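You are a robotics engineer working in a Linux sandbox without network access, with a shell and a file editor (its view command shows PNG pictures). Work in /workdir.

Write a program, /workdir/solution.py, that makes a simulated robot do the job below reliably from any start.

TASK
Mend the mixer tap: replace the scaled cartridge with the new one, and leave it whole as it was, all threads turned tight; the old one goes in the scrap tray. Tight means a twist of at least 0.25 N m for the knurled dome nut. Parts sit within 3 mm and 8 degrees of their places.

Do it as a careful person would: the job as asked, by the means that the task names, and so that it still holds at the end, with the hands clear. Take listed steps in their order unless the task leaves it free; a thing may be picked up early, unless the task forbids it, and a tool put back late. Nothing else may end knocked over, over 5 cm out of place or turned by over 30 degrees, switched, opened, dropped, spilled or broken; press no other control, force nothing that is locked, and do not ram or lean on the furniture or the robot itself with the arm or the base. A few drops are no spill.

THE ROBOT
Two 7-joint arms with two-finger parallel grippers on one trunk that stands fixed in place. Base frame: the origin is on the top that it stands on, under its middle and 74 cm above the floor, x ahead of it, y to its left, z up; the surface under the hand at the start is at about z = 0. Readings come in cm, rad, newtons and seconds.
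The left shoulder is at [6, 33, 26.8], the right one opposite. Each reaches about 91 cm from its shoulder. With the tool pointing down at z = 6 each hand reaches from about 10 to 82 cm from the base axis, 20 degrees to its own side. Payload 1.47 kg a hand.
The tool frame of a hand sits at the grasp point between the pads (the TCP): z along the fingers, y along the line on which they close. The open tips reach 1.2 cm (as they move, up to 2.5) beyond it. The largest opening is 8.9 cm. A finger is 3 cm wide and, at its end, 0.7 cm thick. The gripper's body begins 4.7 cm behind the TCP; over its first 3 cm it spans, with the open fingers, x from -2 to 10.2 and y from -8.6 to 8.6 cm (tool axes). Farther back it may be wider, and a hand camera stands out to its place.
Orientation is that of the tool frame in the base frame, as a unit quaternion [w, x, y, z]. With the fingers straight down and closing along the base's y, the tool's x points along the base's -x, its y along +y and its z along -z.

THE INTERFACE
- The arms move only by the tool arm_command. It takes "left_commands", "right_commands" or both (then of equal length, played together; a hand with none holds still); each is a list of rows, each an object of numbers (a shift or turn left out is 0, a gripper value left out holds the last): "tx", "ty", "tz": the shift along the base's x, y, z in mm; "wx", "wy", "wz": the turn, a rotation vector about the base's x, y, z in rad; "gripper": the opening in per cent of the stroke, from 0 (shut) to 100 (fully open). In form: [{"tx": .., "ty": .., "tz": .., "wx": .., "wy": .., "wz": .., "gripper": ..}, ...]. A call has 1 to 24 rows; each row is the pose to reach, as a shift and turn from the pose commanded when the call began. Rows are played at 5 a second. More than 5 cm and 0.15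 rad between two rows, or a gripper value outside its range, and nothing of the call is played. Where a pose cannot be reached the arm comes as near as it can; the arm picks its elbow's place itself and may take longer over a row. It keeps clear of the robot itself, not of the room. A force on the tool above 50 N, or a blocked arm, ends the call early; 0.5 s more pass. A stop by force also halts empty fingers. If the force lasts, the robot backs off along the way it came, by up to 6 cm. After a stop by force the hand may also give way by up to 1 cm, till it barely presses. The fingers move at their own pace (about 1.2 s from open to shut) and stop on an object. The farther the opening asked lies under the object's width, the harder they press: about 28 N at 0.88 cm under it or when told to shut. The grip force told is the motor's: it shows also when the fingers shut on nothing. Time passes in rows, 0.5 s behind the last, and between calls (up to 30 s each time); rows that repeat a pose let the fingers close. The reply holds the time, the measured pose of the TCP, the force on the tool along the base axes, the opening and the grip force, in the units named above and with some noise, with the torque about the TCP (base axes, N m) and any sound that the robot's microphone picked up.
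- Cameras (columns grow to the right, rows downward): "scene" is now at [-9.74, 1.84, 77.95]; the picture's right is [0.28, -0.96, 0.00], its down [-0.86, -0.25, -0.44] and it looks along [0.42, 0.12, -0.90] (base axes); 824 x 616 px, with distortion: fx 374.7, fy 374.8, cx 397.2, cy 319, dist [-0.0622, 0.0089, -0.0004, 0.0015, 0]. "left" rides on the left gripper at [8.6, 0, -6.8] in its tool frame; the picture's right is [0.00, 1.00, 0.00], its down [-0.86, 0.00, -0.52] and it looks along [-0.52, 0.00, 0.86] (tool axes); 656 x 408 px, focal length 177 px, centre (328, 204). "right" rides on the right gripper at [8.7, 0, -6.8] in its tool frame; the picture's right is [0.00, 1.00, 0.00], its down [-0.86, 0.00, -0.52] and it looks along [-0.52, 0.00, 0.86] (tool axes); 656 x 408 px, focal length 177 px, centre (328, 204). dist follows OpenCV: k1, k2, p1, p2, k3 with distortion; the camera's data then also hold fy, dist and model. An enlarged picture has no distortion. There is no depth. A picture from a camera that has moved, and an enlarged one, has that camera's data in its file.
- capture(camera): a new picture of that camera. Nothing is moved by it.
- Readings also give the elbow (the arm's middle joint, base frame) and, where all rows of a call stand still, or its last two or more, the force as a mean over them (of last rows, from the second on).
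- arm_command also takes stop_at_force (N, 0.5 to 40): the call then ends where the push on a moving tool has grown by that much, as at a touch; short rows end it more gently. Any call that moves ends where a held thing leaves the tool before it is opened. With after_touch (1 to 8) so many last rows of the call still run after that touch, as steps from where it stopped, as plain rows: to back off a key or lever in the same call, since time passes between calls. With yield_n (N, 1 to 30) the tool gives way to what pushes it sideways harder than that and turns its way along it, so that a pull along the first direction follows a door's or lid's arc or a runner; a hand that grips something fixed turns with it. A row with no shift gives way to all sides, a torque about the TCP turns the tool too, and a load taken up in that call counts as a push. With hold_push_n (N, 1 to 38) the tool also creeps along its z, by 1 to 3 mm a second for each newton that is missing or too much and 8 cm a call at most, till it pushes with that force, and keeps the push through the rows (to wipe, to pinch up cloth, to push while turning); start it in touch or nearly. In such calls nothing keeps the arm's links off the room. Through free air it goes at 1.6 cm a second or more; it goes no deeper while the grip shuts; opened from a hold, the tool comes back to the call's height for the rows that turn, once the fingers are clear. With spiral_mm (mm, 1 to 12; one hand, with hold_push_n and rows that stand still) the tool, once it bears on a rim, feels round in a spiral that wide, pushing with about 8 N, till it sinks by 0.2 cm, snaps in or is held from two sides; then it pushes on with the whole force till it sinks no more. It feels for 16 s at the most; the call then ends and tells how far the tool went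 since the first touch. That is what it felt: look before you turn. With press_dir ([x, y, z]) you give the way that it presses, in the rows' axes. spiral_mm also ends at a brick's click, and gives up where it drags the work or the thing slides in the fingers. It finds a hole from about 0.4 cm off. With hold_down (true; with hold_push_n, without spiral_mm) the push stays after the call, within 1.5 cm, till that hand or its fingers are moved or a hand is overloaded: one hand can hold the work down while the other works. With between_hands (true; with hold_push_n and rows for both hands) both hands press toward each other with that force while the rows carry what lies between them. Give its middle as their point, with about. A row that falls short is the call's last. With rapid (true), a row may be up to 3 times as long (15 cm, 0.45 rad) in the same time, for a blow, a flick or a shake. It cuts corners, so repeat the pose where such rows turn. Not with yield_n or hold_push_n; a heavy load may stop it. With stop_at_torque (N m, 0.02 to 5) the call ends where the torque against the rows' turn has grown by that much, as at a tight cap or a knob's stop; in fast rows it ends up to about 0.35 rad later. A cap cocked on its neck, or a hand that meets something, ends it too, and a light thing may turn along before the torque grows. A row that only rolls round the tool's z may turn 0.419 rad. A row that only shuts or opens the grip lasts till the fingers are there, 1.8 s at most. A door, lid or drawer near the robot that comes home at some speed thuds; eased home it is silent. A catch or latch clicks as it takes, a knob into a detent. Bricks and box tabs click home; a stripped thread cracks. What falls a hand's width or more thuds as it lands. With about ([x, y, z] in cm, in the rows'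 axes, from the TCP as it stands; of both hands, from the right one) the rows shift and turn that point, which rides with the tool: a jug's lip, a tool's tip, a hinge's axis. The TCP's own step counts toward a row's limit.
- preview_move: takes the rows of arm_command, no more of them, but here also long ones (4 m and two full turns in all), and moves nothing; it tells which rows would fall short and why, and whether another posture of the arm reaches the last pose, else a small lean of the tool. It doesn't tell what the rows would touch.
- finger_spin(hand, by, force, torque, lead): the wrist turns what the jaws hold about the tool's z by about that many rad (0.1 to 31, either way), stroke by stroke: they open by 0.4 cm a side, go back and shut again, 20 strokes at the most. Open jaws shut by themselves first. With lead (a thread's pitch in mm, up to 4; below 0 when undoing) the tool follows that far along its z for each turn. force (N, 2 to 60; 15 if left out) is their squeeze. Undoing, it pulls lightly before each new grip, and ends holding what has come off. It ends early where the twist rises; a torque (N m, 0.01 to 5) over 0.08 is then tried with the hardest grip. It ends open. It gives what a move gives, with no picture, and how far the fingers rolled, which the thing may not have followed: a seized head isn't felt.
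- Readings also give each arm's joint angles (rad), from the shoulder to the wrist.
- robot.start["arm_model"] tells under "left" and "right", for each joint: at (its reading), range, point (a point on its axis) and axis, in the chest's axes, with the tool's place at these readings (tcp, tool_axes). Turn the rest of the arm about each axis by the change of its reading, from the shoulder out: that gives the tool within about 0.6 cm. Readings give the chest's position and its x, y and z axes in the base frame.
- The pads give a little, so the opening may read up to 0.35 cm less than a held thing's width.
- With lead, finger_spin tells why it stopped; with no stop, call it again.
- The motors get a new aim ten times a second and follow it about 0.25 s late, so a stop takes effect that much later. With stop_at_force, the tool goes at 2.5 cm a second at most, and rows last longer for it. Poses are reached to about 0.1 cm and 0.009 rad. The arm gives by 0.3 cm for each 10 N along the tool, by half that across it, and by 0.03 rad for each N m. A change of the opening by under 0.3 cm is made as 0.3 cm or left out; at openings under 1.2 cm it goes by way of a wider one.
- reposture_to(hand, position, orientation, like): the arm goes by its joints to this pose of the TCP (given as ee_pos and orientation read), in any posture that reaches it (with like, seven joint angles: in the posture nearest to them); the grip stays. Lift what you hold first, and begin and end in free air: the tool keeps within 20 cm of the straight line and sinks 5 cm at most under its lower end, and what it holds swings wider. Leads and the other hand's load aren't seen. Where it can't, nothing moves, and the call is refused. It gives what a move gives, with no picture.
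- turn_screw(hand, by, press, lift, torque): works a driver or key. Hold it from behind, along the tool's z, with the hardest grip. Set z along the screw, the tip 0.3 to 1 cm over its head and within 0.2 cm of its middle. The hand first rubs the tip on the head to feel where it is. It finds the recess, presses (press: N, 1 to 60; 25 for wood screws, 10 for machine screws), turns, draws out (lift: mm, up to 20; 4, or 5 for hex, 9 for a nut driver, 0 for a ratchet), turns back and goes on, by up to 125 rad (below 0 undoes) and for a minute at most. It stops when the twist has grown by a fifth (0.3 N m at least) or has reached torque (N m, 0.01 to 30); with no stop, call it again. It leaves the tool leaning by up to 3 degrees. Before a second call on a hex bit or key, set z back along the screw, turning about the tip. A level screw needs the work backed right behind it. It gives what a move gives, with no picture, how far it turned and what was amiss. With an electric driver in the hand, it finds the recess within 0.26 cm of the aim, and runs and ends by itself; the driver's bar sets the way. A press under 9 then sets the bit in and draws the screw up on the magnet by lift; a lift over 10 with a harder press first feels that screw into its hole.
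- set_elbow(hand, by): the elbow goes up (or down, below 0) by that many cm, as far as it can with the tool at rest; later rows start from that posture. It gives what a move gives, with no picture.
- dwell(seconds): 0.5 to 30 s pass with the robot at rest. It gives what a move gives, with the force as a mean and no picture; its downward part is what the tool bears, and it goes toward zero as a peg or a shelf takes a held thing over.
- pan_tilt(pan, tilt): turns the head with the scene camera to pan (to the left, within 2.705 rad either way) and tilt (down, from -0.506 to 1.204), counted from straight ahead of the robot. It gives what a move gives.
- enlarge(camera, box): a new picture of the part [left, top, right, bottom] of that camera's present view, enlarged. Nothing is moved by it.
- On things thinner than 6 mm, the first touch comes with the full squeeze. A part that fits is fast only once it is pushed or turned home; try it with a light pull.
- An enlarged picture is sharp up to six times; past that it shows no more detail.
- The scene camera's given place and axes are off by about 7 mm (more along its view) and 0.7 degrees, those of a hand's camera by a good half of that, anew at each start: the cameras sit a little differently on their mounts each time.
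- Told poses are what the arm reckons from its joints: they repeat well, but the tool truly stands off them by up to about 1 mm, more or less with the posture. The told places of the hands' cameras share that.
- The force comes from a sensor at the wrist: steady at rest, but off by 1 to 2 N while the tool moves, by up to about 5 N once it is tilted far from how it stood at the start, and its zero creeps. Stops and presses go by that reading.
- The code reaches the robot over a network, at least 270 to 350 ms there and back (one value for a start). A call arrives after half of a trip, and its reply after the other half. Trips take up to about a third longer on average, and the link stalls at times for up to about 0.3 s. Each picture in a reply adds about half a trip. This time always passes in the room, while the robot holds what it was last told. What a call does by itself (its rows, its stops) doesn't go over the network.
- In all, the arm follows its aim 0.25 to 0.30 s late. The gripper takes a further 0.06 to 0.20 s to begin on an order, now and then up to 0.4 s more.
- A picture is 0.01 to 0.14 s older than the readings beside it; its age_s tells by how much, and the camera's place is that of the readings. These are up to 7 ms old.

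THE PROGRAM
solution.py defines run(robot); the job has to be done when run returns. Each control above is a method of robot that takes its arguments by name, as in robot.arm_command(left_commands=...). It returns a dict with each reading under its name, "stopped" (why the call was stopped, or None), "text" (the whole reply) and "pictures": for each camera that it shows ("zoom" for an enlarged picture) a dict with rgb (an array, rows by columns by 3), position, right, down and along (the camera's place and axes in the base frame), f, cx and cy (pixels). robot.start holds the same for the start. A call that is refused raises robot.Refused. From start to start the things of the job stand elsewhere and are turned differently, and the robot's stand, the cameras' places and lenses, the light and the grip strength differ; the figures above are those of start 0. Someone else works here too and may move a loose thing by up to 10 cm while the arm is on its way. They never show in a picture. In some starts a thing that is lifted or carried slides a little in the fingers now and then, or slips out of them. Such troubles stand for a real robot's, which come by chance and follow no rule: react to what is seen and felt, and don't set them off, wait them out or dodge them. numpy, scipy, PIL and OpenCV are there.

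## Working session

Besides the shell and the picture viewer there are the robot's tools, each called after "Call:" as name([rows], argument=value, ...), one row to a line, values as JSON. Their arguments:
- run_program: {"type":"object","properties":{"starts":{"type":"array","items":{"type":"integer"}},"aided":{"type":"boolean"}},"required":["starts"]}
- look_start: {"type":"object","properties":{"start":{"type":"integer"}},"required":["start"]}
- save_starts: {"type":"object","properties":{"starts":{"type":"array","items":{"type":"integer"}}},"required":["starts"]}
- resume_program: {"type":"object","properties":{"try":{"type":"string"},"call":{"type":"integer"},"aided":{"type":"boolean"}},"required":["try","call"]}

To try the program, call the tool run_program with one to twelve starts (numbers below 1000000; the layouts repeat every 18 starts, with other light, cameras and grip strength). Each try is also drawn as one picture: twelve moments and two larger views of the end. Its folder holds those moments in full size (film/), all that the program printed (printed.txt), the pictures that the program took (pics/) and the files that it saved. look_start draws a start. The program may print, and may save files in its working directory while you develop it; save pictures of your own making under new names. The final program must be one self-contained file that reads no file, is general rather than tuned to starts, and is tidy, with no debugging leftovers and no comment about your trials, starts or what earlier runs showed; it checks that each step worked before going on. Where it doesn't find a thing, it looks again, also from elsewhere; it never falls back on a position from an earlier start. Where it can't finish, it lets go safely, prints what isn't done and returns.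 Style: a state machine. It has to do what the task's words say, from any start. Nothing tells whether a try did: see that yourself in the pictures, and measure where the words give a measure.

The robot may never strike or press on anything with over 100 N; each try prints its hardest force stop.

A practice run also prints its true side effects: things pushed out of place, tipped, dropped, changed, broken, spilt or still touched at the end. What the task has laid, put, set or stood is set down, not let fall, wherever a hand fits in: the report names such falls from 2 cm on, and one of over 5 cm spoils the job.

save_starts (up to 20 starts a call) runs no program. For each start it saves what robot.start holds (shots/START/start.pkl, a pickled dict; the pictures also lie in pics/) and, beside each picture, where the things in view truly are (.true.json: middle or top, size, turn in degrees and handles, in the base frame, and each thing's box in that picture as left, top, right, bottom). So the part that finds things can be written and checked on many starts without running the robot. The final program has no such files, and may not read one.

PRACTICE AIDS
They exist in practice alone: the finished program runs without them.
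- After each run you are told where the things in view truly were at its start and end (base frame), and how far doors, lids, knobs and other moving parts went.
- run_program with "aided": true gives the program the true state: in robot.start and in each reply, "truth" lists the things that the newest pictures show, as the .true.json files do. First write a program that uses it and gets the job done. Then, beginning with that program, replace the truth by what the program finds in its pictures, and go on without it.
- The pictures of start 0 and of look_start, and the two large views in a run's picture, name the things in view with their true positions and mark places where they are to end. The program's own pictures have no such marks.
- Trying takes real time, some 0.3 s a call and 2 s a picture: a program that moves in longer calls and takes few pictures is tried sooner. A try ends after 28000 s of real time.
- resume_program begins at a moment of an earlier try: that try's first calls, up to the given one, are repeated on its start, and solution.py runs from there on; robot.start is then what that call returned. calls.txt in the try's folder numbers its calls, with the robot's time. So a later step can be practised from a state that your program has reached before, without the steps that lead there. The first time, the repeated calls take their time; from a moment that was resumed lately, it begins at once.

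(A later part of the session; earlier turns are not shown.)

```bash
cd /workdir; cat src/h_job.py; cat dev/hooks.py; cat dev/pr.sh
```

```text
# ---------------------------------------------------------------- the job

MOST_VISITS = 7
STEPS = {"survey": "finding the things", "measure_tap": "measuring the tap", "remove_lever": "taking the lever off",
         "remove_nut": "undoing the dome nut", "scrap_old": "putting the scaled cartridge in the tray",
         "fit_cartridge": "fitting the new cartridge", "fit_nut": "setting the dome nut on",
         "tighten_nut": "tightening the dome nut", "fit_lever": "setting the lever on",
         "latch_lever": "pressing the lever home", "inspect": "the last look"}


class Job:
    """A state machine: each state is a method that does one step, checks it and names the next state."""

    def __init__(self, robot):
        self.link = Link(robot)
        self.room = Room([Arm(self.link, side) for side in ("right", "left")])
        self.eyes = Eyes(self.link, self.room)
        self.hands = Hands(self.link, self.room, self.eyes)
        self.mended = False

    @property
    def arm(self):
        return self.hands.main

    def run(self):
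        state, visits, shaken = "survey", Counter(), False
        while state != "done" and visits[state] < MOST_VISITS:
            visits[state] += 1
            try:
                if shaken:
                    self.take_stock()
                state, shaken = getattr(self, state)(), False
            except Setback as setback:
                print(f"Setback in {STEPS[state]}: {setback}.")
                shaken = True
            except Impasse as impasse:
                print(f"Giving up in {STEPS[state]}: {impasse}.")
                break
        self.withdraw()
        if state == "done":
            print("The tap is mended.")
        else:
            print("Not done:", "; ".join(list(STEPS.values())[list(STEPS).index(state):]))

    def empty(self, arm):
        """Lets go of a part where it sits on the tap, else sets it down on the mat."""
        pose = arm.load_pose
        if self.room.over_tap(pose) and pose[2, 3] < SEAT_HEIGHT[arm.held] + 0.8:
            self.hands.release(arm)
        else:
            self.hands.lift(arm)
            self.hands.park(arm, erect=False)

    def take_stock(self):
        """After a setback: empties the hands and finds the things that have gone."""
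        for arm in self.room.arms:
            self.hands.back_away(arm)
            if arm.held:
                self.empty(arm)
                if arm is not self.arm:
                    self.hands.make_way(arm)
        lost = [name for name in LOOSE if name not in self.room.poses]
        if lost and "tap" in self.room.poses:
            self.hands.look_at("leaflet", 34)
            for name in lost:
                self.hands.find(name)
                for other in self.room.neighbours(name):
                    self.hands.look_at(other, 24)

    def withdraw(self):
        """Leaves both hands empty and clear of the things."""
        for arm in self.room.arms:
            try:
                if arm.held:
                    self.empty(arm)
            except (Setback, Impasse):
                if arm.held:
                    arm.line(shift(z=-arm.aim[2, 3]) @ arm.aim, 0.5, stop_at_force=4)
                    arm.held = None
                    arm.grip(arm.opening + SPARE_OPENING)
            if arm.aim[2, 3] < 30:
                arm.line(shift(z=30 - arm.aim[2, 3]) @ arm.aim, stop_at_force=10)

    def fetch_to_fit(self, name):
        """Takes a part in a grip with which it can be fitted, holds it over the tap and lowers it till it touches."""
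        def rate(grip):
            return next(self.room.seatings(self.arm, name, grip), [None])[0] if grip.square else None

        self.hands.fetch(name, rate)
        rim = CLEAR_HEIGHT[name] - SEAT_HEIGHT[name]
        seat = self.hands.bring_over(self.arm, self.room.seatings(self.arm, name, self.arm.hold), rim + 1.5)
        return self.hands.lower(self.arm, seat, rim + 0.6)

    def take_nut_to_turn(self):
        """Grips the nut on the tap where the hand has room to roll both ways."""
        def rate(grip):
            tools = [self.room.poses["nut"] @ grip.tool @ turn(z=roll) for roll in (-0.8, -0.4, 0.4, 0.8)]
            return sum(3 for tool in tools if self.room.strain(self.arm, tool, grip.width + 1.1, ["nut"]) is None)

        if not self.hands.take(self.arm, "nut", lambda grip: rate(grip) if grip.square else None):
            raise Setback("the dome nut is out of reach")

    def height_left(self, name):
        return self.arm.load_pose[2, 3] - SEAT_HEIGHT[name]

    def feel_for_hole(self):
        stopped = self.arm.play([self.arm.aim] * 3, hold_push_n=8, spiral_mm=3)
        self.hands.check(self.arm, stopped if "left the tool" in (stopped or "") else None)

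    def let_go_and_look(self, name):
        self.hands.release(self.arm)
        self.hands.find(name, self.arm)

    def sits(self, name, up):
        return self.room.on_tap(name) and self.room.misfit(name).within(up)

    # the states

    def survey(self):
        room = self.room
        for camera in CAMERAS:
            room.mat.add(self.eyes.wide(camera))
        for name in ("leaflet", "whole", "tray", "new"):
            if name not in room.poses:
                self.hands.find(name)
        room.set_tap(room.poses.pop("whole"))
        return "measure_tap"

    def measure_tap(self):
        room = self.room
        work = [place_of(room.poses[name]) for name in ("tap", "tap", "tap", "tray", "new")]
        self.hands.main, idle = sorted(room.arms, key=lambda arm: sum(
            max(0, 25 - reach, reach - 58) + 0.01 * abs(reach - 40) for reach, _ in map(arm.polar, work)))
        self.hands.retire(idle, work)
        room.set_tap(self.hands.calibrate(self.arm, "whole"))
        self.hands.look_at("leaflet", 34)
        return "remove_lever"

    def remove_lever(self):
        if self.room.on_tap("lever"):
            self.hands.fetch("lever", lambda grip: 0.0 if grip.square else 10.0)
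            self.hands.park(self.arm)
        return "remove_nut"

    def remove_nut(self):
        if self.room.on_tap("nut"):
            self.take_nut_to_turn()
            if not Strokes(self.hands, 1).undo():
                self.let_go_and_look("nut")
                raise Setback("the dome nut is still on its thread")
            self.hands.lift(self.arm)
            self.hands.park(self.arm)
        return "scrap_old"

    def scrap_old(self):
        room, arm = self.room, self.arm

        def placings(grip):
            pose = level_stance("old", room.poses["old"] if "old" in room.poses else arm.load_pose)
            return room.placings(arm, "old", grip, pose, room.tray_spots(), 0.5)

        if not room.in_tray("old"):
            self.hands.fetch("old", lambda grip: next(placings(grip), [None])[0])
            for _ in range(3):
                tray = room.poses["tray"]
                pose = self.hands.bring_over(arm, placings(arm.hold), 7.5)
                sighting = self.eyes.examine("tray", arm.side, tray)
                if sighting.merit < CREDIBLE:
                    room.last_seen["tray"] = room.poses.pop("tray")
                    raise Setback("the scrap tray is not where it was")
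                room.poses["tray"] = sighting.pose
                if apart(tray, sighting.pose)[0] < 0.5:
                    break
            self.hands.set_down(arm, pose, 0.8)
            if not room.in_tray("old"):
                raise Setback("the scaled cartridge is not in the tray")
        return "inspect" if self.mended else "fit_cartridge"

    def fit_cartridge(self):
        if not self.sits("new", 0.2):
            if self.fetch_to_fit("new") > 2.6:
                self.feel_for_hole()
            if self.height_left("new") > 2.6:
                raise Setback("the new cartridge does not find the bore")
            self.hands.press(self.arm, lambda push: push > 25 and self.height_left("new") < 0.15)
            self.let_go_and_look("new")
            if not self.sits("new", 0.2):
                raise Setback("the new cartridge is not down in its seat")
        return "fit_nut"

    def fit_nut(self):
        if not self.sits("nut", 0.8):
            if self.fetch_to_fit("nut") > 0.85:
                self.feel_for_hole()
            self.let_go_and_look("nut")
            if not self.sits("nut", 0.8):
                raise Setback("the dome nut does not sit square on its thread")
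        return "tighten_nut"

    def tighten_nut(self):
        room = self.room
        room.poses["nut"] = shift(z=room.misfit("nut").up) @ room.seat("nut")
        self.take_nut_to_turn()
        twist = Strokes(self.hands, -1).tighten()
        self.let_go_and_look("nut")
        if twist < ENOUGH_TWIST or not self.sits("nut", 0.35):
            print("The dome nut did not run down tight; it is taken off again.")
            return "remove_nut"
        print(f"The dome nut withstands {twist:.2f} N m.")
        return "fit_lever"

    def fit_lever(self):
        if not self.sits("lever", 0.6):
            if self.fetch_to_fit("lever") > 1.0:
                self.feel_for_hole()
            self.let_go_and_look("lever")
            if not self.sits("lever", 0.6):
                raise Setback("the lever does not sit on the stem")
        return "latch_lever"

    def latch_lever(self):
        room, arm = self.room, self.arm
        top = room.seat("lever") @ shift(z=2.56 + tip_reach(0))
        tools = cheapest((strain if strain is None else strain + abs(np.sin(yaw)), tool)
                         for yaw in np.radians(range(0, 360, 30)) for tool in [top @ turn(z=yaw) @ DOWN]
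                         for strain in [room.strain(arm, tool, 0, ["lever"])])
        if not self.hands.travel_to_any(arm, [shift(z=2.5) @ tool for tool in tools]):
            raise Setback("the lever is out of reach")
        arm.grip(0)
        self.link.sounds.clear()
        if self.hands.feel(arm, shift(z=-3.0) @ arm.aim, 3):
            self.hands.press(arm, lambda push: self.link.heard("snap"))
        self.hands.move(arm, shift(z=2.5) @ arm.aim)
        arm.grip(STROKE)
        self.hands.find("lever", arm)
        if not (self.link.heard("snap") or self.lever_holds()) or not self.sits("lever", 0.2):
            return "fit_lever"
        self.mended = True
        return "inspect"

    def lever_holds(self):
        """Tries the lever with a light pull."""
        if not self.hands.take(self.arm, "lever", lambda grip: 0.0 if grip.square else None):
            raise Setback("the lever is out of reach")
        start, zero = self.arm.aim, self.arm.force_at_rest()
        for rise in np.arange(0.04, 0.3, 0.04):
            self.arm.play([shift(z=rise) @ start] * 3)
            pull = zero[2] - self.arm.force[2]
            if pull > 3.5:
                break
        self.hands.feel(self.arm, start, 8, step=0.1)
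        self.let_go_and_look("lever")
        return pull > 3.5 and not self.link.heard("pop")

    def inspect(self):
        self.hands.look_at("old", 22)
        sighting = self.eyes.examine("tray", self.arm.side, self.room.poses["tray"])
        if sighting.merit > CREDIBLE:
            self.room.poses["tray"] = sighting.pose
        return "done" if self.room.in_tray("old") else "scrap_old"


def run(robot):
    Job(robot).run()


# ---- dev hooks
import pickle, traceback, time
np.set_printoptions(precision=2, suppress=True, linewidth=190, legacy='1.25')
LOG, TRUTH, NOW, CAP = [], {}, [0.0], [1500]
TN = {'lever': 'tap lever', 'nut': 'knurled dome nut', 'old': 'scaled cartridge', 'new': 'new cartridge', 'tray': 'scrap tray', 'leaflet': 'leaflet'}
def say(*a): print(f"[{len(LOG)} t{NOW[0]:.0f}]", *a)
def packed(r):
    return {**r, 'pictures': {k: {**p, 'rgb': cv2.imencode('.png', p['rgb'])[1]} for k, p in r['pictures'].items()}}
def note(r):
    NOW[0] = r.get('t', NOW[0])
    if r['pictures']:
        TRUTH.clear(); TRUTH.update({t['name']: t for t in r.get('truth', [])})
def off(name, P):
    t = TRUTH.get(TN.get(name))
    if P is None: return ''
    txt = f"at {place_of(P)} yaw {np.degrees(yaw_of(P)):.0f} tilt {np.degrees(tilt_of(P)):.0f}"
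    if t is None: return txt
    c = carry(P, SHAPES[name].corners); mid = (c.min(0) + c.max(0)) / 2 if t.get('tilt', 0) > 3 else carry(P, SHAPES[name].middle)
    d = np.r_[mid[:2] - t['centre'][:2], c[:, 2].min() - t['foot_top_z'][0]]
    dy = np.degrees(wrapped(yaw_of(P) - np.radians(t['yaw']), PERIOD.get(name, np.pi)))
    return txt + f" | err {d} {dy:.0f}deg truetilt {t.get('tilt')}" + (' BAD' if np.abs(d).max() > 0.3 and name != 'leaflet' else '')
def wrap(cls, name, after=None, before=None):
    old = getattr(cls, name)
    def new(s, *a, **k):
        if before: before(s, *a, **k)
        r = old(s, *a, **k)
        if after: after(r, s, *a, **k)
        return r
    setattr(cls, name, new)
def after_call(r, s, name, **a):
    LOG.append((name, a, packed(r))); note(r)
    if NOW[0] > CAP[0]: raise RuntimeError('dev time cap')
    heard = [l for l in r['text'].splitlines() if l.startswith('heard')]
    side = a.get('hand') or ('left' if 'left_commands' in a else 'right')
    if name == 'preview_move' and 'fall short' in r['text']: say('   preview:', r['text'].splitlines()[0][:170])
    elif r.get('stopped') or heard:
        say('   ', name, side, 'stopped:', r.get('stopped'), heard, 'p', r.get(side + '_ee_pos'), 'F', r.get(side + '_ft_force'), 'w', r.get(side + '_grip_width'))
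wrap(Link, 'call', after_call)
SEEN = []
def record(kind):
    def f(s, *a):
        SEEN.append((kind, len(LOG), [x.side if isinstance(x, Arm) else x for x in a], dict(s.room.poses), {x.side: (x.held, x.hold and tuple(x.hold)) for x in s.room.arms}, dict(s.corrections), list(s.link.pictures)))
    return f
for _n in ('examine', 'measure_load', 'seek'): wrap(Eyes, _n, before=record(_n))
wrap(Eyes, 'examine', lambda r, s, n, c, g: say(f"  examine {n} {c} merit {r.merit:.2f}", off(n, r.pose)))
wrap(Eyes, 'seek', lambda r, s, n, g: say(f"  seek {n} merit {r.merit:.2f}"))
wrap(Eyes, 'measure_load', lambda r, s, a: say(f"  load {a.held} seen {r}", off(a.held, a.load_pose)))
wrap(Hands, 'look_round', lambda r, s, n, p, sc: say(f"  look_round {n} near {p} merit {r.merit:.2f}", off(n, r.pose)))
SWARMS = []
def keep_swarm(r, s, name, searches, place):
    say(f"  swarm {name} n{len(searches)} merit {s.merit:.2f}", off(name, s.pose))
    SWARMS.append((len(LOG), name, place, TRUTH.get(TN[name]), s.pose, s.merit, [({k: cv2.imencode('.png', v)[1] if k == 'rgb' else v for k, v in vars(x.view).items() if k not in ('colours', 'gradients')}, cv2.imencode('.png', np.uint8(255 * x.open))[1]) for x in searches]))
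wrap(Swarm, '__init__', keep_swarm)
wrap(Hands, 'shove', lambda r, s, a, n: say(f" {a.side} shoved {n}: {r}"))
wrap(Hands, 'park', before=lambda s, a, **k: say(f"  park {a.held} stance", (lambda p: p is not None and round(np.degrees(tilt_of(p))))(stance(a.held, a.hold))))
wrap(Eyes, 'shows_mat', lambda r, s, *a: r or say("  NO MAT"))
wrap(Eyes, 'calibrate', lambda r, s, side, sh, shots: say(f"  calibrated {side} {len(shots)} tap {place_of(r)} {np.degrees(yaw_of(r)):.1f}", TRUTH.get(TN['nut'], {}).get('centre'), TRUTH.get(TN['lever'], {}).get('yaw'), place_of(s.corrections[side]), np.degrees(rotvec_of(s.corrections[side]))))
wrap(Hands, 'close_on', lambda r, s, a, n, g: say(f" {a.side} took {n} lean {np.degrees(lean_of(a.pose)):.0f} roll {a.roll(a.pose):.1f} w {a.opening} square {g.square}"))
wrap(Hands, 'lower', lambda r, s, a, p, f: say(f"  lowered {a.held} to {place_of(p)} left {r:.2f}"))
wrap(Hands, 'press', lambda r, s, a, e: say(f"  pressed to {place_of(a.pose)}"))
wrap(Strokes, 'roll', lambda r, s, g, step, **k: s.arm.held and say(f"   stroke done {s.done:.2f} of {s.first:.1f}..{s.last:.1f} turned {s.turned:.2f} M {s.arm.reading('moment')} F {s.arm.force} j {s.arm.reading('joint angles')[2::2]}"))
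for _n in [*STEPS, 'take_stock', 'withdraw']: wrap(Job, _n, before=lambda s, _n=_n: say('==', _n, f'cpu {time.process_time():.0f}'))
def run(robot):
    LOG.append(('start', {}, packed(robot.start))); note(robot.start)
    try: main(robot)
    except Exception as e: open('trace.txt', 'w').write(traceback.format_exc()); print('CRASH', repr(e)[:150], traceback.extract_tb(e.__traceback__)[-1][1:3])
    finally:
        say('END', f'cpu {time.process_time():.0f}'); pickle.dump(LOG, open('log.pkl', 'wb')); pickle.dump(SEEN, open('seen.pkl', 'wb')); pickle.dump(SWARMS, open('swarms.pkl', 'wb')); print('.' + ' ' * 1500 + '.')
def main(robot): Job(robot).run()
#!/bin/sh
# pr.sh RUNDIR [grep pattern]
grep -v '^$' /workdir/runs/$1/printed.txt | sed -e 's/stopped in row \([0-9]*\) ([a-z]* hand): /row \1: /' -e 's/the force on the tool changed by as much as was asked.*tool got/TOUCH/' -e 's/; the commanded pose is now the measured one//' -e 's/arm_command //' -e 's/ \[\] / /' | grep -E "${2:-.}" | cut -c1-200
```

Call:
run_program(starts=[304,312,313,314,315,316,317,318,319,320,321,322], aided=true)

```text
start 304: the program ran to its end; ended at 593 s after 327 calls; force stops 0; side effects: none; picture: runs/040_start304/film.png
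truly, at the start (base frame, cm): new cartridge middle [3.1, 14.3, 3.3], turned 132.0 degrees; knurled dome nut middle [26.9, 15.6, 10.9], turned -45.0 degrees; tap lever middle [24.4, 13.1, 14.1], turned -45.0 degrees; scrap top [12.5, -4.6, 0.4], turned -130.0 degrees; leaflet middle [52.8, 0.1, 13.3], turned -150.0 degrees
truly, at the end (base frame, cm): knurled dome nut middle [26.9, 15.6, 10.9], turned 59.0 degrees; tap lever middle [24.4, 13.1, 14.1], turned -46.0 degrees; scaled cartridge middle [12.5, -4.5, 3.7], turned -103.0 degrees; scrap top [12.5, -4.6, 0.4], turned -130.0 degrees; scrap tray middle [12.5, -4.6, 1.5], turned -130.0 degrees
78 at [26.82 15.55 12.62] yaw -46 tilt 1 | err [-0.02  0.01  0.19] -0deg truetilt 1
[297 t541] == latch_lever cpu 33
[303 t553]     arm_command right stopped: stopped in row 10 (right hand): the force on the tool changed by as much as was asked; the commanded pose now lies on the row's line, as far along as the tool got [] p [26.9, 15.65, 17.6] F [-0.1, -0.9, 1.4] w 0.0
[317 t573]     arm_command right stopped: None ['heard: snap'] p [26.91, 15.6, 17.5] F [-1.0, -4.1, 21.8] w 0.0
[318 t575]   pressed to [26.9  15.59 17.51]
[321 t578]   examine lever right merit 0.90 at [26.9  15.59 12.42] yaw -46 tilt 0 | err [0.05 0.12 0.02] 0deg truetilt 0
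[321 t578] == inspect cpu 33
[326 t587]   examine old right merit 0.76 at [12.45 -4.46  0.42] yaw -104 tilt 0 | err [-0.05  0.03  0.02] -1deg truetilt 0
[327 t587]   examine tray right merit 0.94 at [12.46 -4.73  0.01] yaw 50 tilt 0 | err [-0.03 -0.13 -0.  ] -0deg truetilt 0
[327 t587] == withdraw cpu 35
The tap is mended.
[328 t592] END cpu 35
.                                                                                                                                                                                                                                                                                                                                                                                                                                                                                                                                                                                                                                                                                                                                                                                                                                                                                                                                                                                                                                                                                                                                                                                                                                                                                                                                                                                                                                                                                                                                                            .

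start 312: the program ran to its end; ended at 566 s after 308 calls; force stops 0; side effects: none; picture: runs/040_start312/film.png
truly, at the start (base frame, cm): new cartridge middle [30.7, -1.2, 3.3], turned 9.0 degrees; knurled dome nut middle [19.8, -8.5, 10.9], turned 45.0 degrees; tap lever middle [22.2, -10.9, 14.1], turned 45.0 degrees; scrap top [49.8, -26.6, 0.4], turned -67.0 degrees; leaflet middle [48.1, 4.2, 13.3], turned -50.0 degrees; scrap tray middle [49.8, -26.6, 1.5], turned -67.0 degrees
truly, at the end (base frame, cm): new cartridge middle [19.8, -8.4, 11.0], turned 45.0 degrees; knurled dome nut middle [19.8, -8.5, 10.9], turned 59.0 degrees; tap lever middle [22.3, -10.9, 14.1], turned 46.0 degrees; scaled cartridge middle [50.1, -26.3, 3.7], turned -81.0 degrees; scrap top [49.8, -26.6, 0.4], turned -67.0 degrees; scrap tray middle [49.8, -26.6, 1.5], turned -67.0 degrees; leaflet middle [48.1, 4.2, 13.3], turned -50.0 degrees
9 -8.43 12.59] yaw 45 tilt 2 | err [-0.15  0.02  0.31] 0deg truetilt 2 BAD
[280 t518] == latch_lever cpu 27
[286 t530]     arm_command right stopped: stopped in row 10 (right hand): the force on the tool changed by as much as was asked; the commanded pose now lies on the row's line, as far along as the tool got [] p [19.77, -8.47, 17.58] F [-0.2, -0.4, 1.0] w 0.0
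[297 t545]     arm_command right stopped: None ['heard: snap'] p [19.79, -8.5, 17.48] F [-2.1, -3.8, 22.1] w 0.0
[298 t547]   pressed to [19.78 -8.54 17.49]
[301 t550]   examine lever right merit 0.86 at [19.74 -8.51 12.35] yaw 46 tilt 0 | err [-0.11  0.02 -0.05] -0deg truetilt 0
[301 t550] == inspect cpu 28
[307 t560]   examine old right merit 0.83 at [ 50.1  -26.23   0.41] yaw -81 tilt 0 | err [0.   0.06 0.  ] -0deg truetilt 0
[308 t560]   examine tray right merit 0.98 at [ 49.8  -26.41  -0.01] yaw 113 tilt 0 | err [-0.    0.19 -0.03] -0deg truetilt 0
[308 t560] == withdraw cpu 30
The tap is mended.
[309 t566] END cpu 30
.                                                                                                                                                                                                                                                                                                                                                                                                                                                                                                                                                                                                                                                                                                                                                                                                                                                                                                                                                                                                                                                                                                                                                                                                                                                                                                                                                                                                                                                                                                                                                            .

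start 313: the program ran to its end; ended at 729 s after 396 calls; force stops 0; side effects: none; picture: runs/040_start313/film.png
truly, at the start (base frame, cm): new cartridge middle [18.0, 14.4, 3.3], turned 73.0 degrees; knurled dome nut middle [33.9, 22.6, 10.9], turned -45.0 degrees; tap lever middle [31.5, 20.2, 14.1], turned -45.0 degrees; scrap top [23.7, -0.5, 0.4], turned 160.0 degrees; leaflet middle [56.4, 12.6, 13.3], turned -118.0 degrees
truly, at the end (base frame, cm): new cartridge middle [34.0, 22.6, 11.0], turned 135.0 degrees; knurled dome nut middle [33.9, 22.6, 10.9], turned -55.0 degrees; tap lever middle [31.6, 20.1, 14.1], turned -44.0 degrees; scaled cartridge middle [23.6, -0.3, 3.7], turned -152.0 degrees; scrap top [23.7, -0.5, 0.4], turned 160.0 degrees; scrap tray middle [23.7, -0.5, 1.5], turned 160.0 degrees; leaflet middle [56.4, 12.6, 13.3], turned -118.0 degrees
 [33.87 22.63 12.53] yaw -44 tilt 0 | err [-0.    0.08  0.33] -0deg truetilt 3 BAD
[367 t678] == latch_lever cpu 55
[373 t691]     arm_command left stopped: stopped in row 10 (left hand): the force on the tool changed by as much as was asked; the commanded pose now lies on the row's line, as far along as the tool got [] p [33.96, 22.62, 17.58] F [-0.5, 0.2, 1.1] w 0.0
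[386 t710]     arm_command left stopped: None ['heard: snap'] p [33.84, 22.61, 17.46] F [-3.7, 2.3, 25.1] w 0.0
[387 t712]   pressed to [33.74 22.62 17.46]
[390 t715]   examine lever left merit 0.85 at [33.96 22.61 12.47] yaw -44 tilt 1 | err [-0.03  0.06  0.05] -0deg truetilt 0
[390 t715] == inspect cpu 56
[395 t723]   examine old left merit 0.78 at [23.58 -0.4   0.42] yaw -153 tilt 0 | err [-0.02 -0.09  0.01] -1deg truetilt 0
[396 t723]   examine tray left merit 0.97 at [23.71 -0.68  0.03] yaw 160 tilt 0 | err [ 0.01 -0.17  0.01] -0deg truetilt 0
[396 t723] == withdraw cpu 57
The tap is mended.
[397 t728] END cpu 57
.                                                                                                                                                                                                                                                                                                                                                                                                                                                                                                                                                                                                                                                                                                                                                                                                                                                                                                                                                                                                                                                                                                                                                                                                                                                                                                                                                                                                                                                                                                                                                            .

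start 314: the program ran to its end; ended at 581 s after 305 calls; force stops 0; side effects: none; picture: runs/040_start314/film.png
truly, at the start (base frame, cm): new cartridge middle [23.7, 12.4, 3.3], turned -132.0 degrees; knurled dome nut middle [33.9, 22.6, 10.9], turned -45.0 degrees; tap lever middle [31.5, 20.2, 14.1], turned -45.0 degrees; scrap top [25.1, -2.2, 0.4], turned -51.0 degrees; scrap tray middle [25.1, -2.2, 1.5], turned -51.0 degrees; leaflet middle [60.5, 14.3, 13.3], turned -116.0 degrees
truly, at the end (base frame, cm): new cartridge middle [34.0, 22.6, 11.0], turned -45.0 degrees; knurled dome nut middle [33.9, 22.6, 10.9], turned -45.0 degrees; tap lever middle [31.5, 20.2, 14.1], turned -45.0 degrees; scaled cartridge middle [25.3, -2.3, 3.7], turned -151.0 degrees; scrap top [25.1, -2.2, 0.4], turned -51.0 degrees; scrap tray middle [25.1, -2.2, 1.5], turned -51.0 degrees; leaflet middle [60.5, 14.3, 13.3], turned -116.0 degrees
erit 0.84 at [33.95 22.65 12.56] yaw -45 tilt 1 | err [0.04 0.11 0.13] 0deg truetilt 1
[278 t532] == latch_lever cpu 28
[284 t544]     arm_command left stopped: stopped in row 10 (left hand): the force on the tool changed by as much as was asked; the commanded pose now lies on the row's line, as far along as the tool got [] p [33.92, 22.58, 17.58] F [0.1, 0.2, 0.6] w 0.0
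[295 t561]     arm_command left stopped: None ['heard: snap'] p [33.93, 22.63, 17.45] F [-4.0, 1.3, 21.6] w 0.0
[296 t563]   pressed to [33.89 22.72 17.47]
[299 t566]   examine lever left merit 0.80 at [33.94 22.59 12.47] yaw -45 tilt 0 | err [ 0.03 -0.02  0.07] 0deg truetilt 0
[299 t566] == inspect cpu 29
[304 t575]   examine old left merit 0.83 at [25.27 -2.31  0.41] yaw -150 tilt 0 | err [-0.03  0.    0.01] 1deg truetilt 0
[305 t575]   examine tray left merit 0.90 at [25.06 -2.29  0.  ] yaw 129 tilt 0 | err [-0.03 -0.09 -0.01] 0deg truetilt 0
[305 t575] == withdraw cpu 30
The tap is mended.
[306 t581] END cpu 30
.                                                                                                                                                                                                                                                                                                                                                                                                                                                                                                                                                                                                                                                                                                                                                                                                                                                                                                                                                                                                                                                                                                                                                                                                                                                                                                                                                                                                                                                                                                                                                            .

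start 315: the program ran to its end; ended at 569 s after 315 calls; force stops 0; side effects: none; picture: runs/040_start315/film.png
truly, at the start (base frame, cm): new cartridge middle [46.5, -27.2, 3.3], turned -11.0 degrees; knurled dome nut middle [34.0, -22.6, 10.9], turned 45.0 degrees; tap lever middle [36.4, -25.1, 14.1], turned 45.0 degrees; scrap top [47.4, -52.1, 0.4], turned -56.0 degrees; leaflet middle [50.9, 5.7, 13.3], turned -37.0 degrees; scrap tray middle [47.4, -52.1, 1.5], turned -56.0 degrees
truly, at the end (base frame, cm): new cartridge middle [34.0, -22.6, 11.0], turned -135.0 degrees; knurled dome nut middle [34.0, -22.6, 10.9], turned 30.0 degrees; tap lever middle [36.4, -25.0, 14.1], turned 45.0 degrees; scaled cartridge middle [47.6, -51.7, 3.7], turned 66.0 degrees; scrap top [47.4, -52.1, 0.4], turned -56.0 degrees; scrap tray middle [47.4, -52.1, 1.5], turned -56.0 degrees; leaflet middle [50.9, 5.7, 13.3], turned -37.0 degrees
22.66  12.61] yaw 46 tilt 1 | err [-0.05  0.06  0.27] 1deg truetilt 2
[284 t517] == latch_lever cpu 28
[290 t529]     arm_command right stopped: stopped in row 9 (right hand): the force on the tool changed by as much as was asked; the commanded pose now lies on the row's line, as far along as the tool got [] p [33.96, -22.6, 17.57] F [-0.7, 0.2, 0.7] w 0.0
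[305 t550]     arm_command right stopped: None ['heard: snap'] p [33.9, -22.63, 17.46] F [-3.1, -0.9, 27.0] w 0.0
[306 t552]   pressed to [ 33.85 -22.68  17.48]
[309 t555]   examine lever right merit 0.87 at [ 33.93 -22.65  12.38] yaw 45 tilt 0 | err [-0.05 -0.04 -0.02] 0deg truetilt 0
[309 t555] == inspect cpu 29
[314 t564]   examine old right merit 0.76 at [ 47.59 -51.8    0.4 ] yaw 65 tilt 0 | err [-0.01 -0.09  0.  ] -1deg truetilt 0
[315 t564]   examine tray right merit 0.92 at [ 47.5  -52.21  -0.  ] yaw 124 tilt 0 | err [ 0.1  -0.11 -0.02] 0deg truetilt 0
[315 t564] == withdraw cpu 31
The tap is mended.
[316 t569] END cpu 31
.                                                                                                                                                                                                                                                                                                                                                                                                                                                                                                                                                                                                                                                                                                                                                                                                                                                                                                                                                                                                                                                                                                                                                                                                                                                                                                                                                                                                                                                                                                                                                            .

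start 316: the program ran to its end; ended at 570 s after 325 calls; force stops 0; side effects: none; picture: runs/040_start316/film.png
truly, at the start (base frame, cm): new cartridge middle [11.0, 1.0, 3.3], turned -133.0 degrees; knurled dome nut middle [18.0, 10.0, 10.9], turned 0.0 degrees; tap lever middle [18.0, 6.5, 14.1], turned 0.0 degrees; scrap top [24.3, -12.0, 0.4], turned -140.0 degrees; leaflet middle [51.4, 10.8, 13.3], turned -100.0 degrees
truly, at the end (base frame, cm): knurled dome nut middle [18.0, 10.0, 10.9], turned -69.0 degrees; tap lever middle [18.0, 6.6, 14.1], turned -1.0 degrees; scaled cartridge middle [24.6, -11.8, 3.7], turned -41.0 degrees; scrap top [24.3, -12.0, 0.4], turned -140.0 degrees; scrap tray middle [24.3, -12.0, 1.5], turned -140.0 degrees; leaflet middle [51.4, 10.8, 13.3], turned -100.0 degrees
at [18.03 10.09 12.61] yaw -0 tilt 1 | err [0.03 0.16 0.17] -0deg truetilt 1
[294 t519] == latch_lever cpu 29
[301 t532]     arm_command right stopped: stopped in row 10 (right hand): the force on the tool changed by as much as was asked; the commanded pose now lies on the row's line, as far along as the tool got [] p [17.99, 10.08, 17.57] F [0.6, -1.1, 1.5] w 0.0
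[316 t553]     arm_command right stopped: None ['heard: snap'] p [17.95, 10.05, 17.44] F [-0.4, -3.4, 26.8] w 0.0
[317 t555]   pressed to [17.97  9.95 17.48]
[320 t558]   examine lever right merit 0.82 at [18.02 10.09 12.45] yaw -1 tilt 1 | err [-0.07  0.05  0.01] -0deg truetilt 0
[320 t558] == inspect cpu 30
[324 t564]   examine old right merit 0.76 at [ 24.59 -11.74   0.42] yaw -42 tilt 0 | err [-0.    0.05  0.01] -1deg truetilt 0
[325 t564]   examine tray right merit 0.96 at [ 24.47 -11.93   0.04] yaw 40 tilt 0 | err [0.17 0.07 0.01] 0deg truetilt 0
[325 t564] == withdraw cpu 31
The tap is mended.
[326 t570] END cpu 31
.                                                                                                                                                                                                                                                                                                                                                                                                                                                                                                                                                                                                                                                                                                                                                                                                                                                                                                                                                                                                                                                                                                                                                                                                                                                                                                                                                                                                                                                                                                                                                            .

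start 317: the program ran to its end; ended at 589 s after 307 calls; force stops 0; side effects: none; picture: runs/040_start317/film.png
truly, at the start (base frame, cm): new cartridge middle [48.5, -52.0, 3.3], turned -138.0 degrees; knurled dome nut middle [34.0, -22.6, 10.9], turned 45.0 degrees; tap lever middle [36.4, -25.1, 14.1], turned 45.0 degrees; scrap top [55.0, -33.9, 0.4], turned -28.0 degrees; leaflet middle [49.9, -0.1, 13.3], turned -47.0 degrees
truly, at the end (base frame, cm): knurled dome nut middle [33.9, -22.6, 10.9], turned 30.0 degrees; tap lever middle [36.4, -25.0, 14.1], turned 45.0 degrees; scaled cartridge middle [55.0, -34.1, 3.7], turned 89.0 degrees; scrap top [55.0, -33.9, 0.4], turned -28.0 degrees; scrap tray middle [55.0, -33.9, 1.5], turned -28.0 degrees; leaflet middle [49.9, -0.1, 13.3], turned -47.0 degrees
2.68] yaw 45 tilt 2 | err [ 0.11 -0.13  0.73] -1deg truetilt 5 BAD
[281 t541] == latch_lever cpu 29
[287 t554]     arm_command right stopped: stopped in row 10 (right hand): the force on the tool changed by as much as was asked; the commanded pose now lies on the row's line, as far along as the tool got [] p [33.86, -22.6, 17.56] F [-0.3, -0.5, 0.7] w 0.0
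[297 t570]     arm_command right stopped: None ['heard: snap'] p [33.83, -22.61, 17.47] F [-4.1, -0.3, 17.3] w 0.0
[298 t571]   pressed to [ 33.83 -22.63  17.49]
[301 t575]   examine lever right merit 0.78 at [ 33.88 -22.65  12.38] yaw 45 tilt 0 | err [-0.1  -0.05 -0.02] 0deg truetilt 0
[301 t575] == inspect cpu 29
[306 t583]   examine old right merit 0.78 at [ 55.02 -34.15   0.41] yaw 91 tilt 0 | err [ 0.02 -0.06  0.01] 2deg truetilt 0
[307 t583]   examine tray right merit 0.74 at [ 55.06 -33.9   -0.01] yaw 152 tilt 0 | err [ 0.06  0.   -0.03] -0deg truetilt 0
[307 t583] == withdraw cpu 31
The tap is mended.
[308 t589] END cpu 31
.                                                                                                                                                                                                                                                                                                                                                                                                                                                                                                                                                                                                                                                                                                                                                                                                                                                                                                                                                                                                                                                                                                                                                                                                                                                                                                                                                                                                                                                                                                                                                            .

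start 318: the program ran to its end; ended at 624 s after 317 calls; force stops 0; side effects: none; picture: runs/040_start318/film.png
truly, at the start (base frame, cm): new cartridge middle [27.8, -19.1, 3.3], turned 55.0 degrees; knurled dome nut middle [23.0, -5.0, 10.9], turned 0.0 degrees; tap lever middle [23.0, -8.5, 14.1], turned 0.0 degrees; scrap top [20.8, -38.7, 0.4], turned -105.0 degrees; leaflet middle [49.8, 0.8, 13.3], turned -92.0 degrees; scrap tray middle [20.8, -38.7, 1.5], turned -105.0 degrees
truly, at the end (base frame, cm): new cartridge middle [23.0, -5.0, 11.0], turned -180.0 degrees; knurled dome nut middle [23.0, -5.0, 10.9], turned -68.0 degrees; tap lever middle [23.0, -8.5, 14.1], turned 0.0 degrees; scaled cartridge middle [20.9, -38.5, 3.7], turned -111.0 degrees; scrap top [20.8, -38.7, 0.4], turned -105.0 degrees; scrap tray middle [20.8, -38.7, 1.5], turned -105.0 degrees
22.97 -4.85 12.57] yaw -0 tilt 1 | err [-0.04  0.21  0.13] -0deg truetilt 1
[291 t575] == latch_lever cpu 50
[297 t588]     arm_command right stopped: stopped in row 10 (right hand): the force on the tool changed by as much as was asked; the commanded pose now lies on the row's line, as far along as the tool got [] p [22.96, -4.88, 17.6] F [0.0, 0.1, 1.2] w 0.0
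[307 t603]     arm_command right stopped: None ['heard: snap'] p [22.91, -4.91, 17.45] F [-3.6, -2.9, 18.4] w 0.0
[308 t604]   pressed to [22.88 -5.01 17.46]
[311 t608]   examine lever right merit 0.83 at [22.95 -4.87 12.42] yaw -0 tilt 2 | err [-0.1   0.19 -0.03] -0deg truetilt 0
[311 t608] == inspect cpu 51
[316 t618]   examine old right merit 0.79 at [ 20.93 -38.56   0.41] yaw -110 tilt 0 | err [ 0.03 -0.08 -0.  ] 1deg truetilt 0
[317 t618]   examine tray right merit 1.00 at [ 20.98 -38.62  -0.02] yaw 76 tilt 0 | err [ 0.17  0.08 -0.04] 1deg truetilt 0
[317 t618] == withdraw cpu 52
The tap is mended.
[318 t624] END cpu 52
.                                                                                                                                                                                                                                                                                                                                                                                                                                                                                                                                                                                                                                                                                                                                                                                                                                                                                                                                                                                                                                                                                                                                                                                                                                                                                                                                                                                                                                                                                                                                                            .

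start 319: the program ran to its end; ended at 637 s after 337 calls; force stops 0; side effects: none; picture: runs/040_start319/film.png
truly, at the start (base frame, cm): new cartridge middle [20.2, -29.8, 3.3], turned -167.0 degrees; knurled dome nut middle [19.8, -8.5, 10.9], turned 45.0 degrees; tap lever middle [22.2, -10.9, 14.1], turned 45.0 degrees; scrap top [36.3, -39.7, 0.4], turned -79.0 degrees; leaflet middle [36.8, 6.0, 13.3], turned -25.0 degrees; scrap tray middle [36.3, -39.7, 1.5], turned -79.0 degrees
truly, at the end (base frame, cm): new cartridge middle [19.9, -8.5, 11.0], turned -135.0 degrees; knurled dome nut middle [19.8, -8.5, 10.9], turned 51.0 degrees; tap lever middle [22.3, -10.9, 14.1], turned 45.0 degrees; scaled cartridge middle [36.0, -40.0, 3.7], turned -103.0 degrees; scrap top [36.3, -39.7, 0.4], turned -79.0 degrees; scrap tray middle [36.3, -39.7, 1.5], turned -79.0 degrees; leaflet middle [36.8, 6.0, 13.3], turned -25.0 degrees
.78 -8.51 12.53] yaw 45 tilt 1 | err [-0.11  0.06  0.1 ] -0deg truetilt 1
[306 t582] == latch_lever cpu 29
[312 t594]     arm_command right stopped: stopped in row 10 (right hand): the force on the tool changed by as much as was asked; the commanded pose now lies on the row's line, as far along as the tool got [] p [19.79, -8.49, 17.57] F [-0.5, 0.7, 0.7] w 0.0
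[327 t617]     arm_command right stopped: None ['heard: snap'] p [19.77, -8.5, 17.44] F [-2.2, -3.1, 29.2] w 0.0
[328 t618]   pressed to [19.77 -8.56 17.47]
[331 t622]   examine lever right merit 0.86 at [19.78 -8.53 12.37] yaw 45 tilt 0 | err [-0.1  -0.02 -0.03] 0deg truetilt 0
[331 t622] == inspect cpu 29
[336 t631]   examine old right merit 0.80 at [ 35.99 -40.     0.41] yaw -104 tilt 0 | err [-0.01 -0.    0.01] -1deg truetilt 0
[337 t631]   examine tray right merit 0.90 at [ 36.29 -39.59   0.01] yaw 101 tilt 0 | err [-0.01  0.11 -0.02] 0deg truetilt 0
[337 t631] == withdraw cpu 31
The tap is mended.
[338 t637] END cpu 31
.                                                                                                                                                                                                                                                                                                                                                                                                                                                                                                                                                                                                                                                                                                                                                                                                                                                                                                                                                                                                                                                                                                                                                                                                                                                                                                                                                                                                                                                                                                                                                            .

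start 320: the program ran to its end; ended at 643 s after 347 calls; force stops 0; side effects: none; picture: runs/040_start320/film.png
truly, at the start (base frame, cm): new cartridge middle [18.5, -40.4, 3.3], turned 101.0 degrees; knurled dome nut middle [26.9, -15.5, 10.9], turned 45.0 degrees; tap lever middle [29.3, -18.0, 14.1], turned 45.0 degrees; scrap top [44.7, -34.5, 0.4], turned -51.0 degrees; leaflet middle [49.5, -8.0, 13.3], turned -38.0 degrees; scrap tray middle [44.7, -34.5, 1.5], turned -51.0 degrees
truly, at the end (base frame, cm): new cartridge middle [26.9, -15.5, 11.0], turned 45.0 degrees; knurled dome nut middle [26.9, -15.5, 10.9], turned 43.0 degrees; tap lever middle [29.3, -18.0, 14.1], turned 45.0 degrees; scaled cartridge middle [44.5, -34.0, 3.7], turned 88.0 degrees; scrap top [44.7, -34.5, 0.4], turned -51.0 degrees; scrap tray middle [44.7, -34.5, 1.5], turned -51.0 degrees; leaflet middle [49.5, -8.0, 13.3], turned -38.0 degrees
  12.72] yaw 46 tilt 2 | err [ 0.14 -0.08  0.57] -0deg truetilt 4 BAD
[318 t592] == latch_lever cpu 34
[324 t605]     arm_command right stopped: stopped in row 10 (right hand): the force on the tool changed by as much as was asked; the commanded pose now lies on the row's line, as far along as the tool got [] p [26.83, -15.44, 17.57] F [-0.3, -0.3, 1.2] w 0.0
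[337 t624]     arm_command right stopped: None ['heard: snap'] p [26.8, -15.49, 17.44] F [-3.5, -2.5, 25.8] w 0.0
[338 t626]   pressed to [ 26.74 -15.55  17.46]
[341 t629]   examine lever right merit 0.94 at [ 26.81 -15.5   12.4 ] yaw 45 tilt 0 | err [-0.07  0.12  0.  ] 0deg truetilt 0
[341 t629] == inspect cpu 34
[346 t637]   examine old right merit 0.80 at [ 44.5  -33.94   0.41] yaw 87 tilt 0 | err [0.   0.06 0.01] -1deg truetilt 0
[347 t637]   examine tray right merit 0.95 at [ 44.75 -34.47  -0.01] yaw 129 tilt 0 | err [ 0.05  0.04 -0.01] 0deg truetilt 0
[347 t637] == withdraw cpu 36
The tap is mended.
[348 t643] END cpu 36
.                                                                                                                                                                                                                                                                                                                                                                                                                                                                                                                                                                                                                                                                                                                                                                                                                                                                                                                                                                                                                                                                                                                                                                                                                                                                                                                                                                                                                                                                                                                                                            .

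start 321: the program ran to its end; ended at 673 s after 362 calls; force stops 0; side effects: none; picture: runs/040_start321/film.png
truly, at the start (base frame, cm): new cartridge middle [13.2, 18.5, 3.3], turned -140.0 degrees; knurled dome nut middle [26.9, 22.6, 10.9], turned -45.0 degrees; tap lever middle [24.4, 20.2, 14.1], turned -45.0 degrees; scrap top [14.4, -8.0, 0.4], turned -151.0 degrees; leaflet middle [48.8, 11.6, 13.3], turned -126.0 degrees
truly, at the end (base frame, cm): new cartridge middle [26.9, 22.7, 11.0], turned -45.0 degrees; knurled dome nut middle [26.9, 22.6, 10.9], turned -82.0 degrees; tap lever middle [24.4, 20.2, 14.1], turned -45.0 degrees; scaled cartridge middle [14.3, -8.0, 3.7], turned -109.0 degrees; scrap top [14.4, -8.0, 0.4], turned -151.0 degrees; scrap tray middle [14.4, -8.0, 1.5], turned -151.0 degrees; leaflet middle [48.8, 11.6, 13.3], turned -126.0 degrees
.82 at [26.91 22.68 12.67] yaw -45 tilt 2 | err [0.04 0.04 0.29] -0deg truetilt 2
[334 t623] == latch_lever cpu 44
[340 t635]     arm_command right stopped: stopped in row 10 (right hand): the force on the tool changed by as much as was asked; the commanded pose now lies on the row's line, as far along as the tool got [] p [26.84, 22.65, 17.55] F [0.2, -0.5, 0.5] w 0.0
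[352 t653]     arm_command right stopped: None ['heard: snap'] p [26.81, 22.62, 17.46] F [-1.1, -3.9, 16.9] w 0.0
[353 t654]   pressed to [26.8  22.6  17.47]
[356 t658]   examine lever right merit 0.90 at [26.84 22.65 12.44] yaw -45 tilt 0 | err [0.03 0.04 0.04] 0deg truetilt 0
[356 t658] == inspect cpu 45
[361 t667]   examine old right merit 0.85 at [14.24 -7.98  0.42] yaw -109 tilt 0 | err [-0.07  0.    0.02] -0deg truetilt 0
[362 t667]   examine tray right merit 0.92 at [14.31 -8.11 -0.01] yaw 29 tilt 0 | err [-0.09 -0.11 -0.02] 0deg truetilt 0
[362 t667] == withdraw cpu 46
The tap is mended.
[363 t673] END cpu 46
.                                                                                                                                                                                                                                                                                                                                                                                                                                                                                                                                                                                                                                                                                                                                                                                                                                                                                                                                                                                                                                                                                                                                                                                                                                                                                                                                                                                                                                                                                                                                                            .

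start 322: the program ran to its end; ended at 703 s after 371 calls; force stops 0; side effects: none; picture: runs/040_start322/film.png
truly, at the start (base frame, cm): new cartridge middle [3.1, 14.3, 3.3], turned 132.0 degrees; knurled dome nut middle [26.9, 15.6, 10.9], turned -45.0 degrees; tap lever middle [24.4, 13.1, 14.1], turned -45.0 degrees; scrap top [12.5, -4.6, 0.4], turned -130.0 degrees; leaflet middle [52.8, 0.1, 13.3], turned -150.0 degrees; scrap tray middle [12.5, -4.6, 1.5], turned -130.0 degrees
truly, at the end (base frame, cm): new cartridge middle [26.9, 15.6, 11.0], turned 135.0 degrees; knurled dome nut middle [26.9, 15.6, 10.9], turned 74.0 degrees; tap lever middle [24.4, 13.2, 14.1], turned -46.0 degrees; scaled cartridge middle [12.6, -4.7, 3.7], turned -103.0 degrees; scrap top [12.5, -4.6, 0.4], turned -130.0 degrees; scrap tray middle [12.5, -4.6, 1.5], turned -130.0 degrees; leaflet middle [52.8, 0.1, 13.3], turned -150.0 degrees
at [26.97 15.65 12.7 ] yaw -45 tilt 5 | err [0.06 0.04 0.43] -0deg truetilt 4 BAD
[343 t653] == latch_lever cpu 40
[349 t665]     arm_command right stopped: stopped in row 10 (right hand): the force on the tool changed by as much as was asked; the commanded pose now lies on the row's line, as far along as the tool got [] p [26.9, 15.66, 17.61] F [-1.3, 0.4, 0.7] w 0.0
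[361 t684]     arm_command right stopped: None ['heard: snap'] p [26.88, 15.6, 17.48] F [-2.6, -0.6, 19.6] w 0.0
[362 t686]   pressed to [26.87 15.55 17.5 ]
[365 t689]   examine lever right merit 0.91 at [26.98 15.52 12.34] yaw -47 tilt 0 | err [ 0.11 -0.02 -0.06] -1deg truetilt 0
[365 t689] == inspect cpu 41
[370 t697]   examine old right merit 0.82 at [12.61 -4.55  0.42] yaw -103 tilt 0 | err [0.01 0.14 0.01] -0deg truetilt 0
[371 t697]   examine tray right merit 0.74 at [12.54 -4.66 -0.01] yaw 50 tilt 0 | err [ 0.04 -0.06 -0.03] -0deg truetilt 0
[371 t697] == withdraw cpu 42
The tap is mended.
[372 t702] END cpu 42
.                                                                                                                                                                                                                                                                                                                                                                                                                                                                                                                                                                                                                                                                                                                                                                                                                                                                                                                                                                                                                                                                                                                                                                                                                                                                                                                                                                                                                                                                                                                                                            .
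```

```bash
cd /workdir; rm -rf dev/src_040; cp -r src dev/src_040; for d in runs/040_*; do echo "== $d"; dev/pr.sh $(basename $d) 'Setback|Giving|withstands|CRASH|Not done|mended|did not run|thud'; done
```

```text
== runs/040_start304
The dome nut withstands 0.44 N m.
The tap is mended.
== runs/040_start312
The dome nut withstands 0.46 N m.
The tap is mended.
== runs/040_start313
The dome nut withstands 0.47 N m.
Setback in setting the lever on: the lever slipped out of the fingers.
The tap is mended.
== runs/040_start314
The dome nut withstands 0.55 N m.
The tap is mended.
== runs/040_start315
The dome nut withstands 0.45 N m.
The tap is mended.
== runs/040_start316
The dome nut withstands 0.43 N m.
The tap is mended.
== runs/040_start317
The dome nut withstands 0.52 N m.
The tap is mended.
== runs/040_start318
The dome nut withstands 0.52 N m.
The tap is mended.
== runs/040_start319
The dome nut withstands 0.45 N m.
The tap is mended.
== runs/040_start320
The dome nut withstands 0.42 N m.
The tap is mended.
== runs/040_start321
Setback in setting the dome nut on: there is no way to bring the dome nut to its place.
The dome nut withstands 0.52 N m.
The tap is mended.
== runs/040_start322
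Setback in fitting the new cartridge: the new cartridge is not down in its seat.
The dome nut withstands 0.52 N m.
The tap is mended.
```

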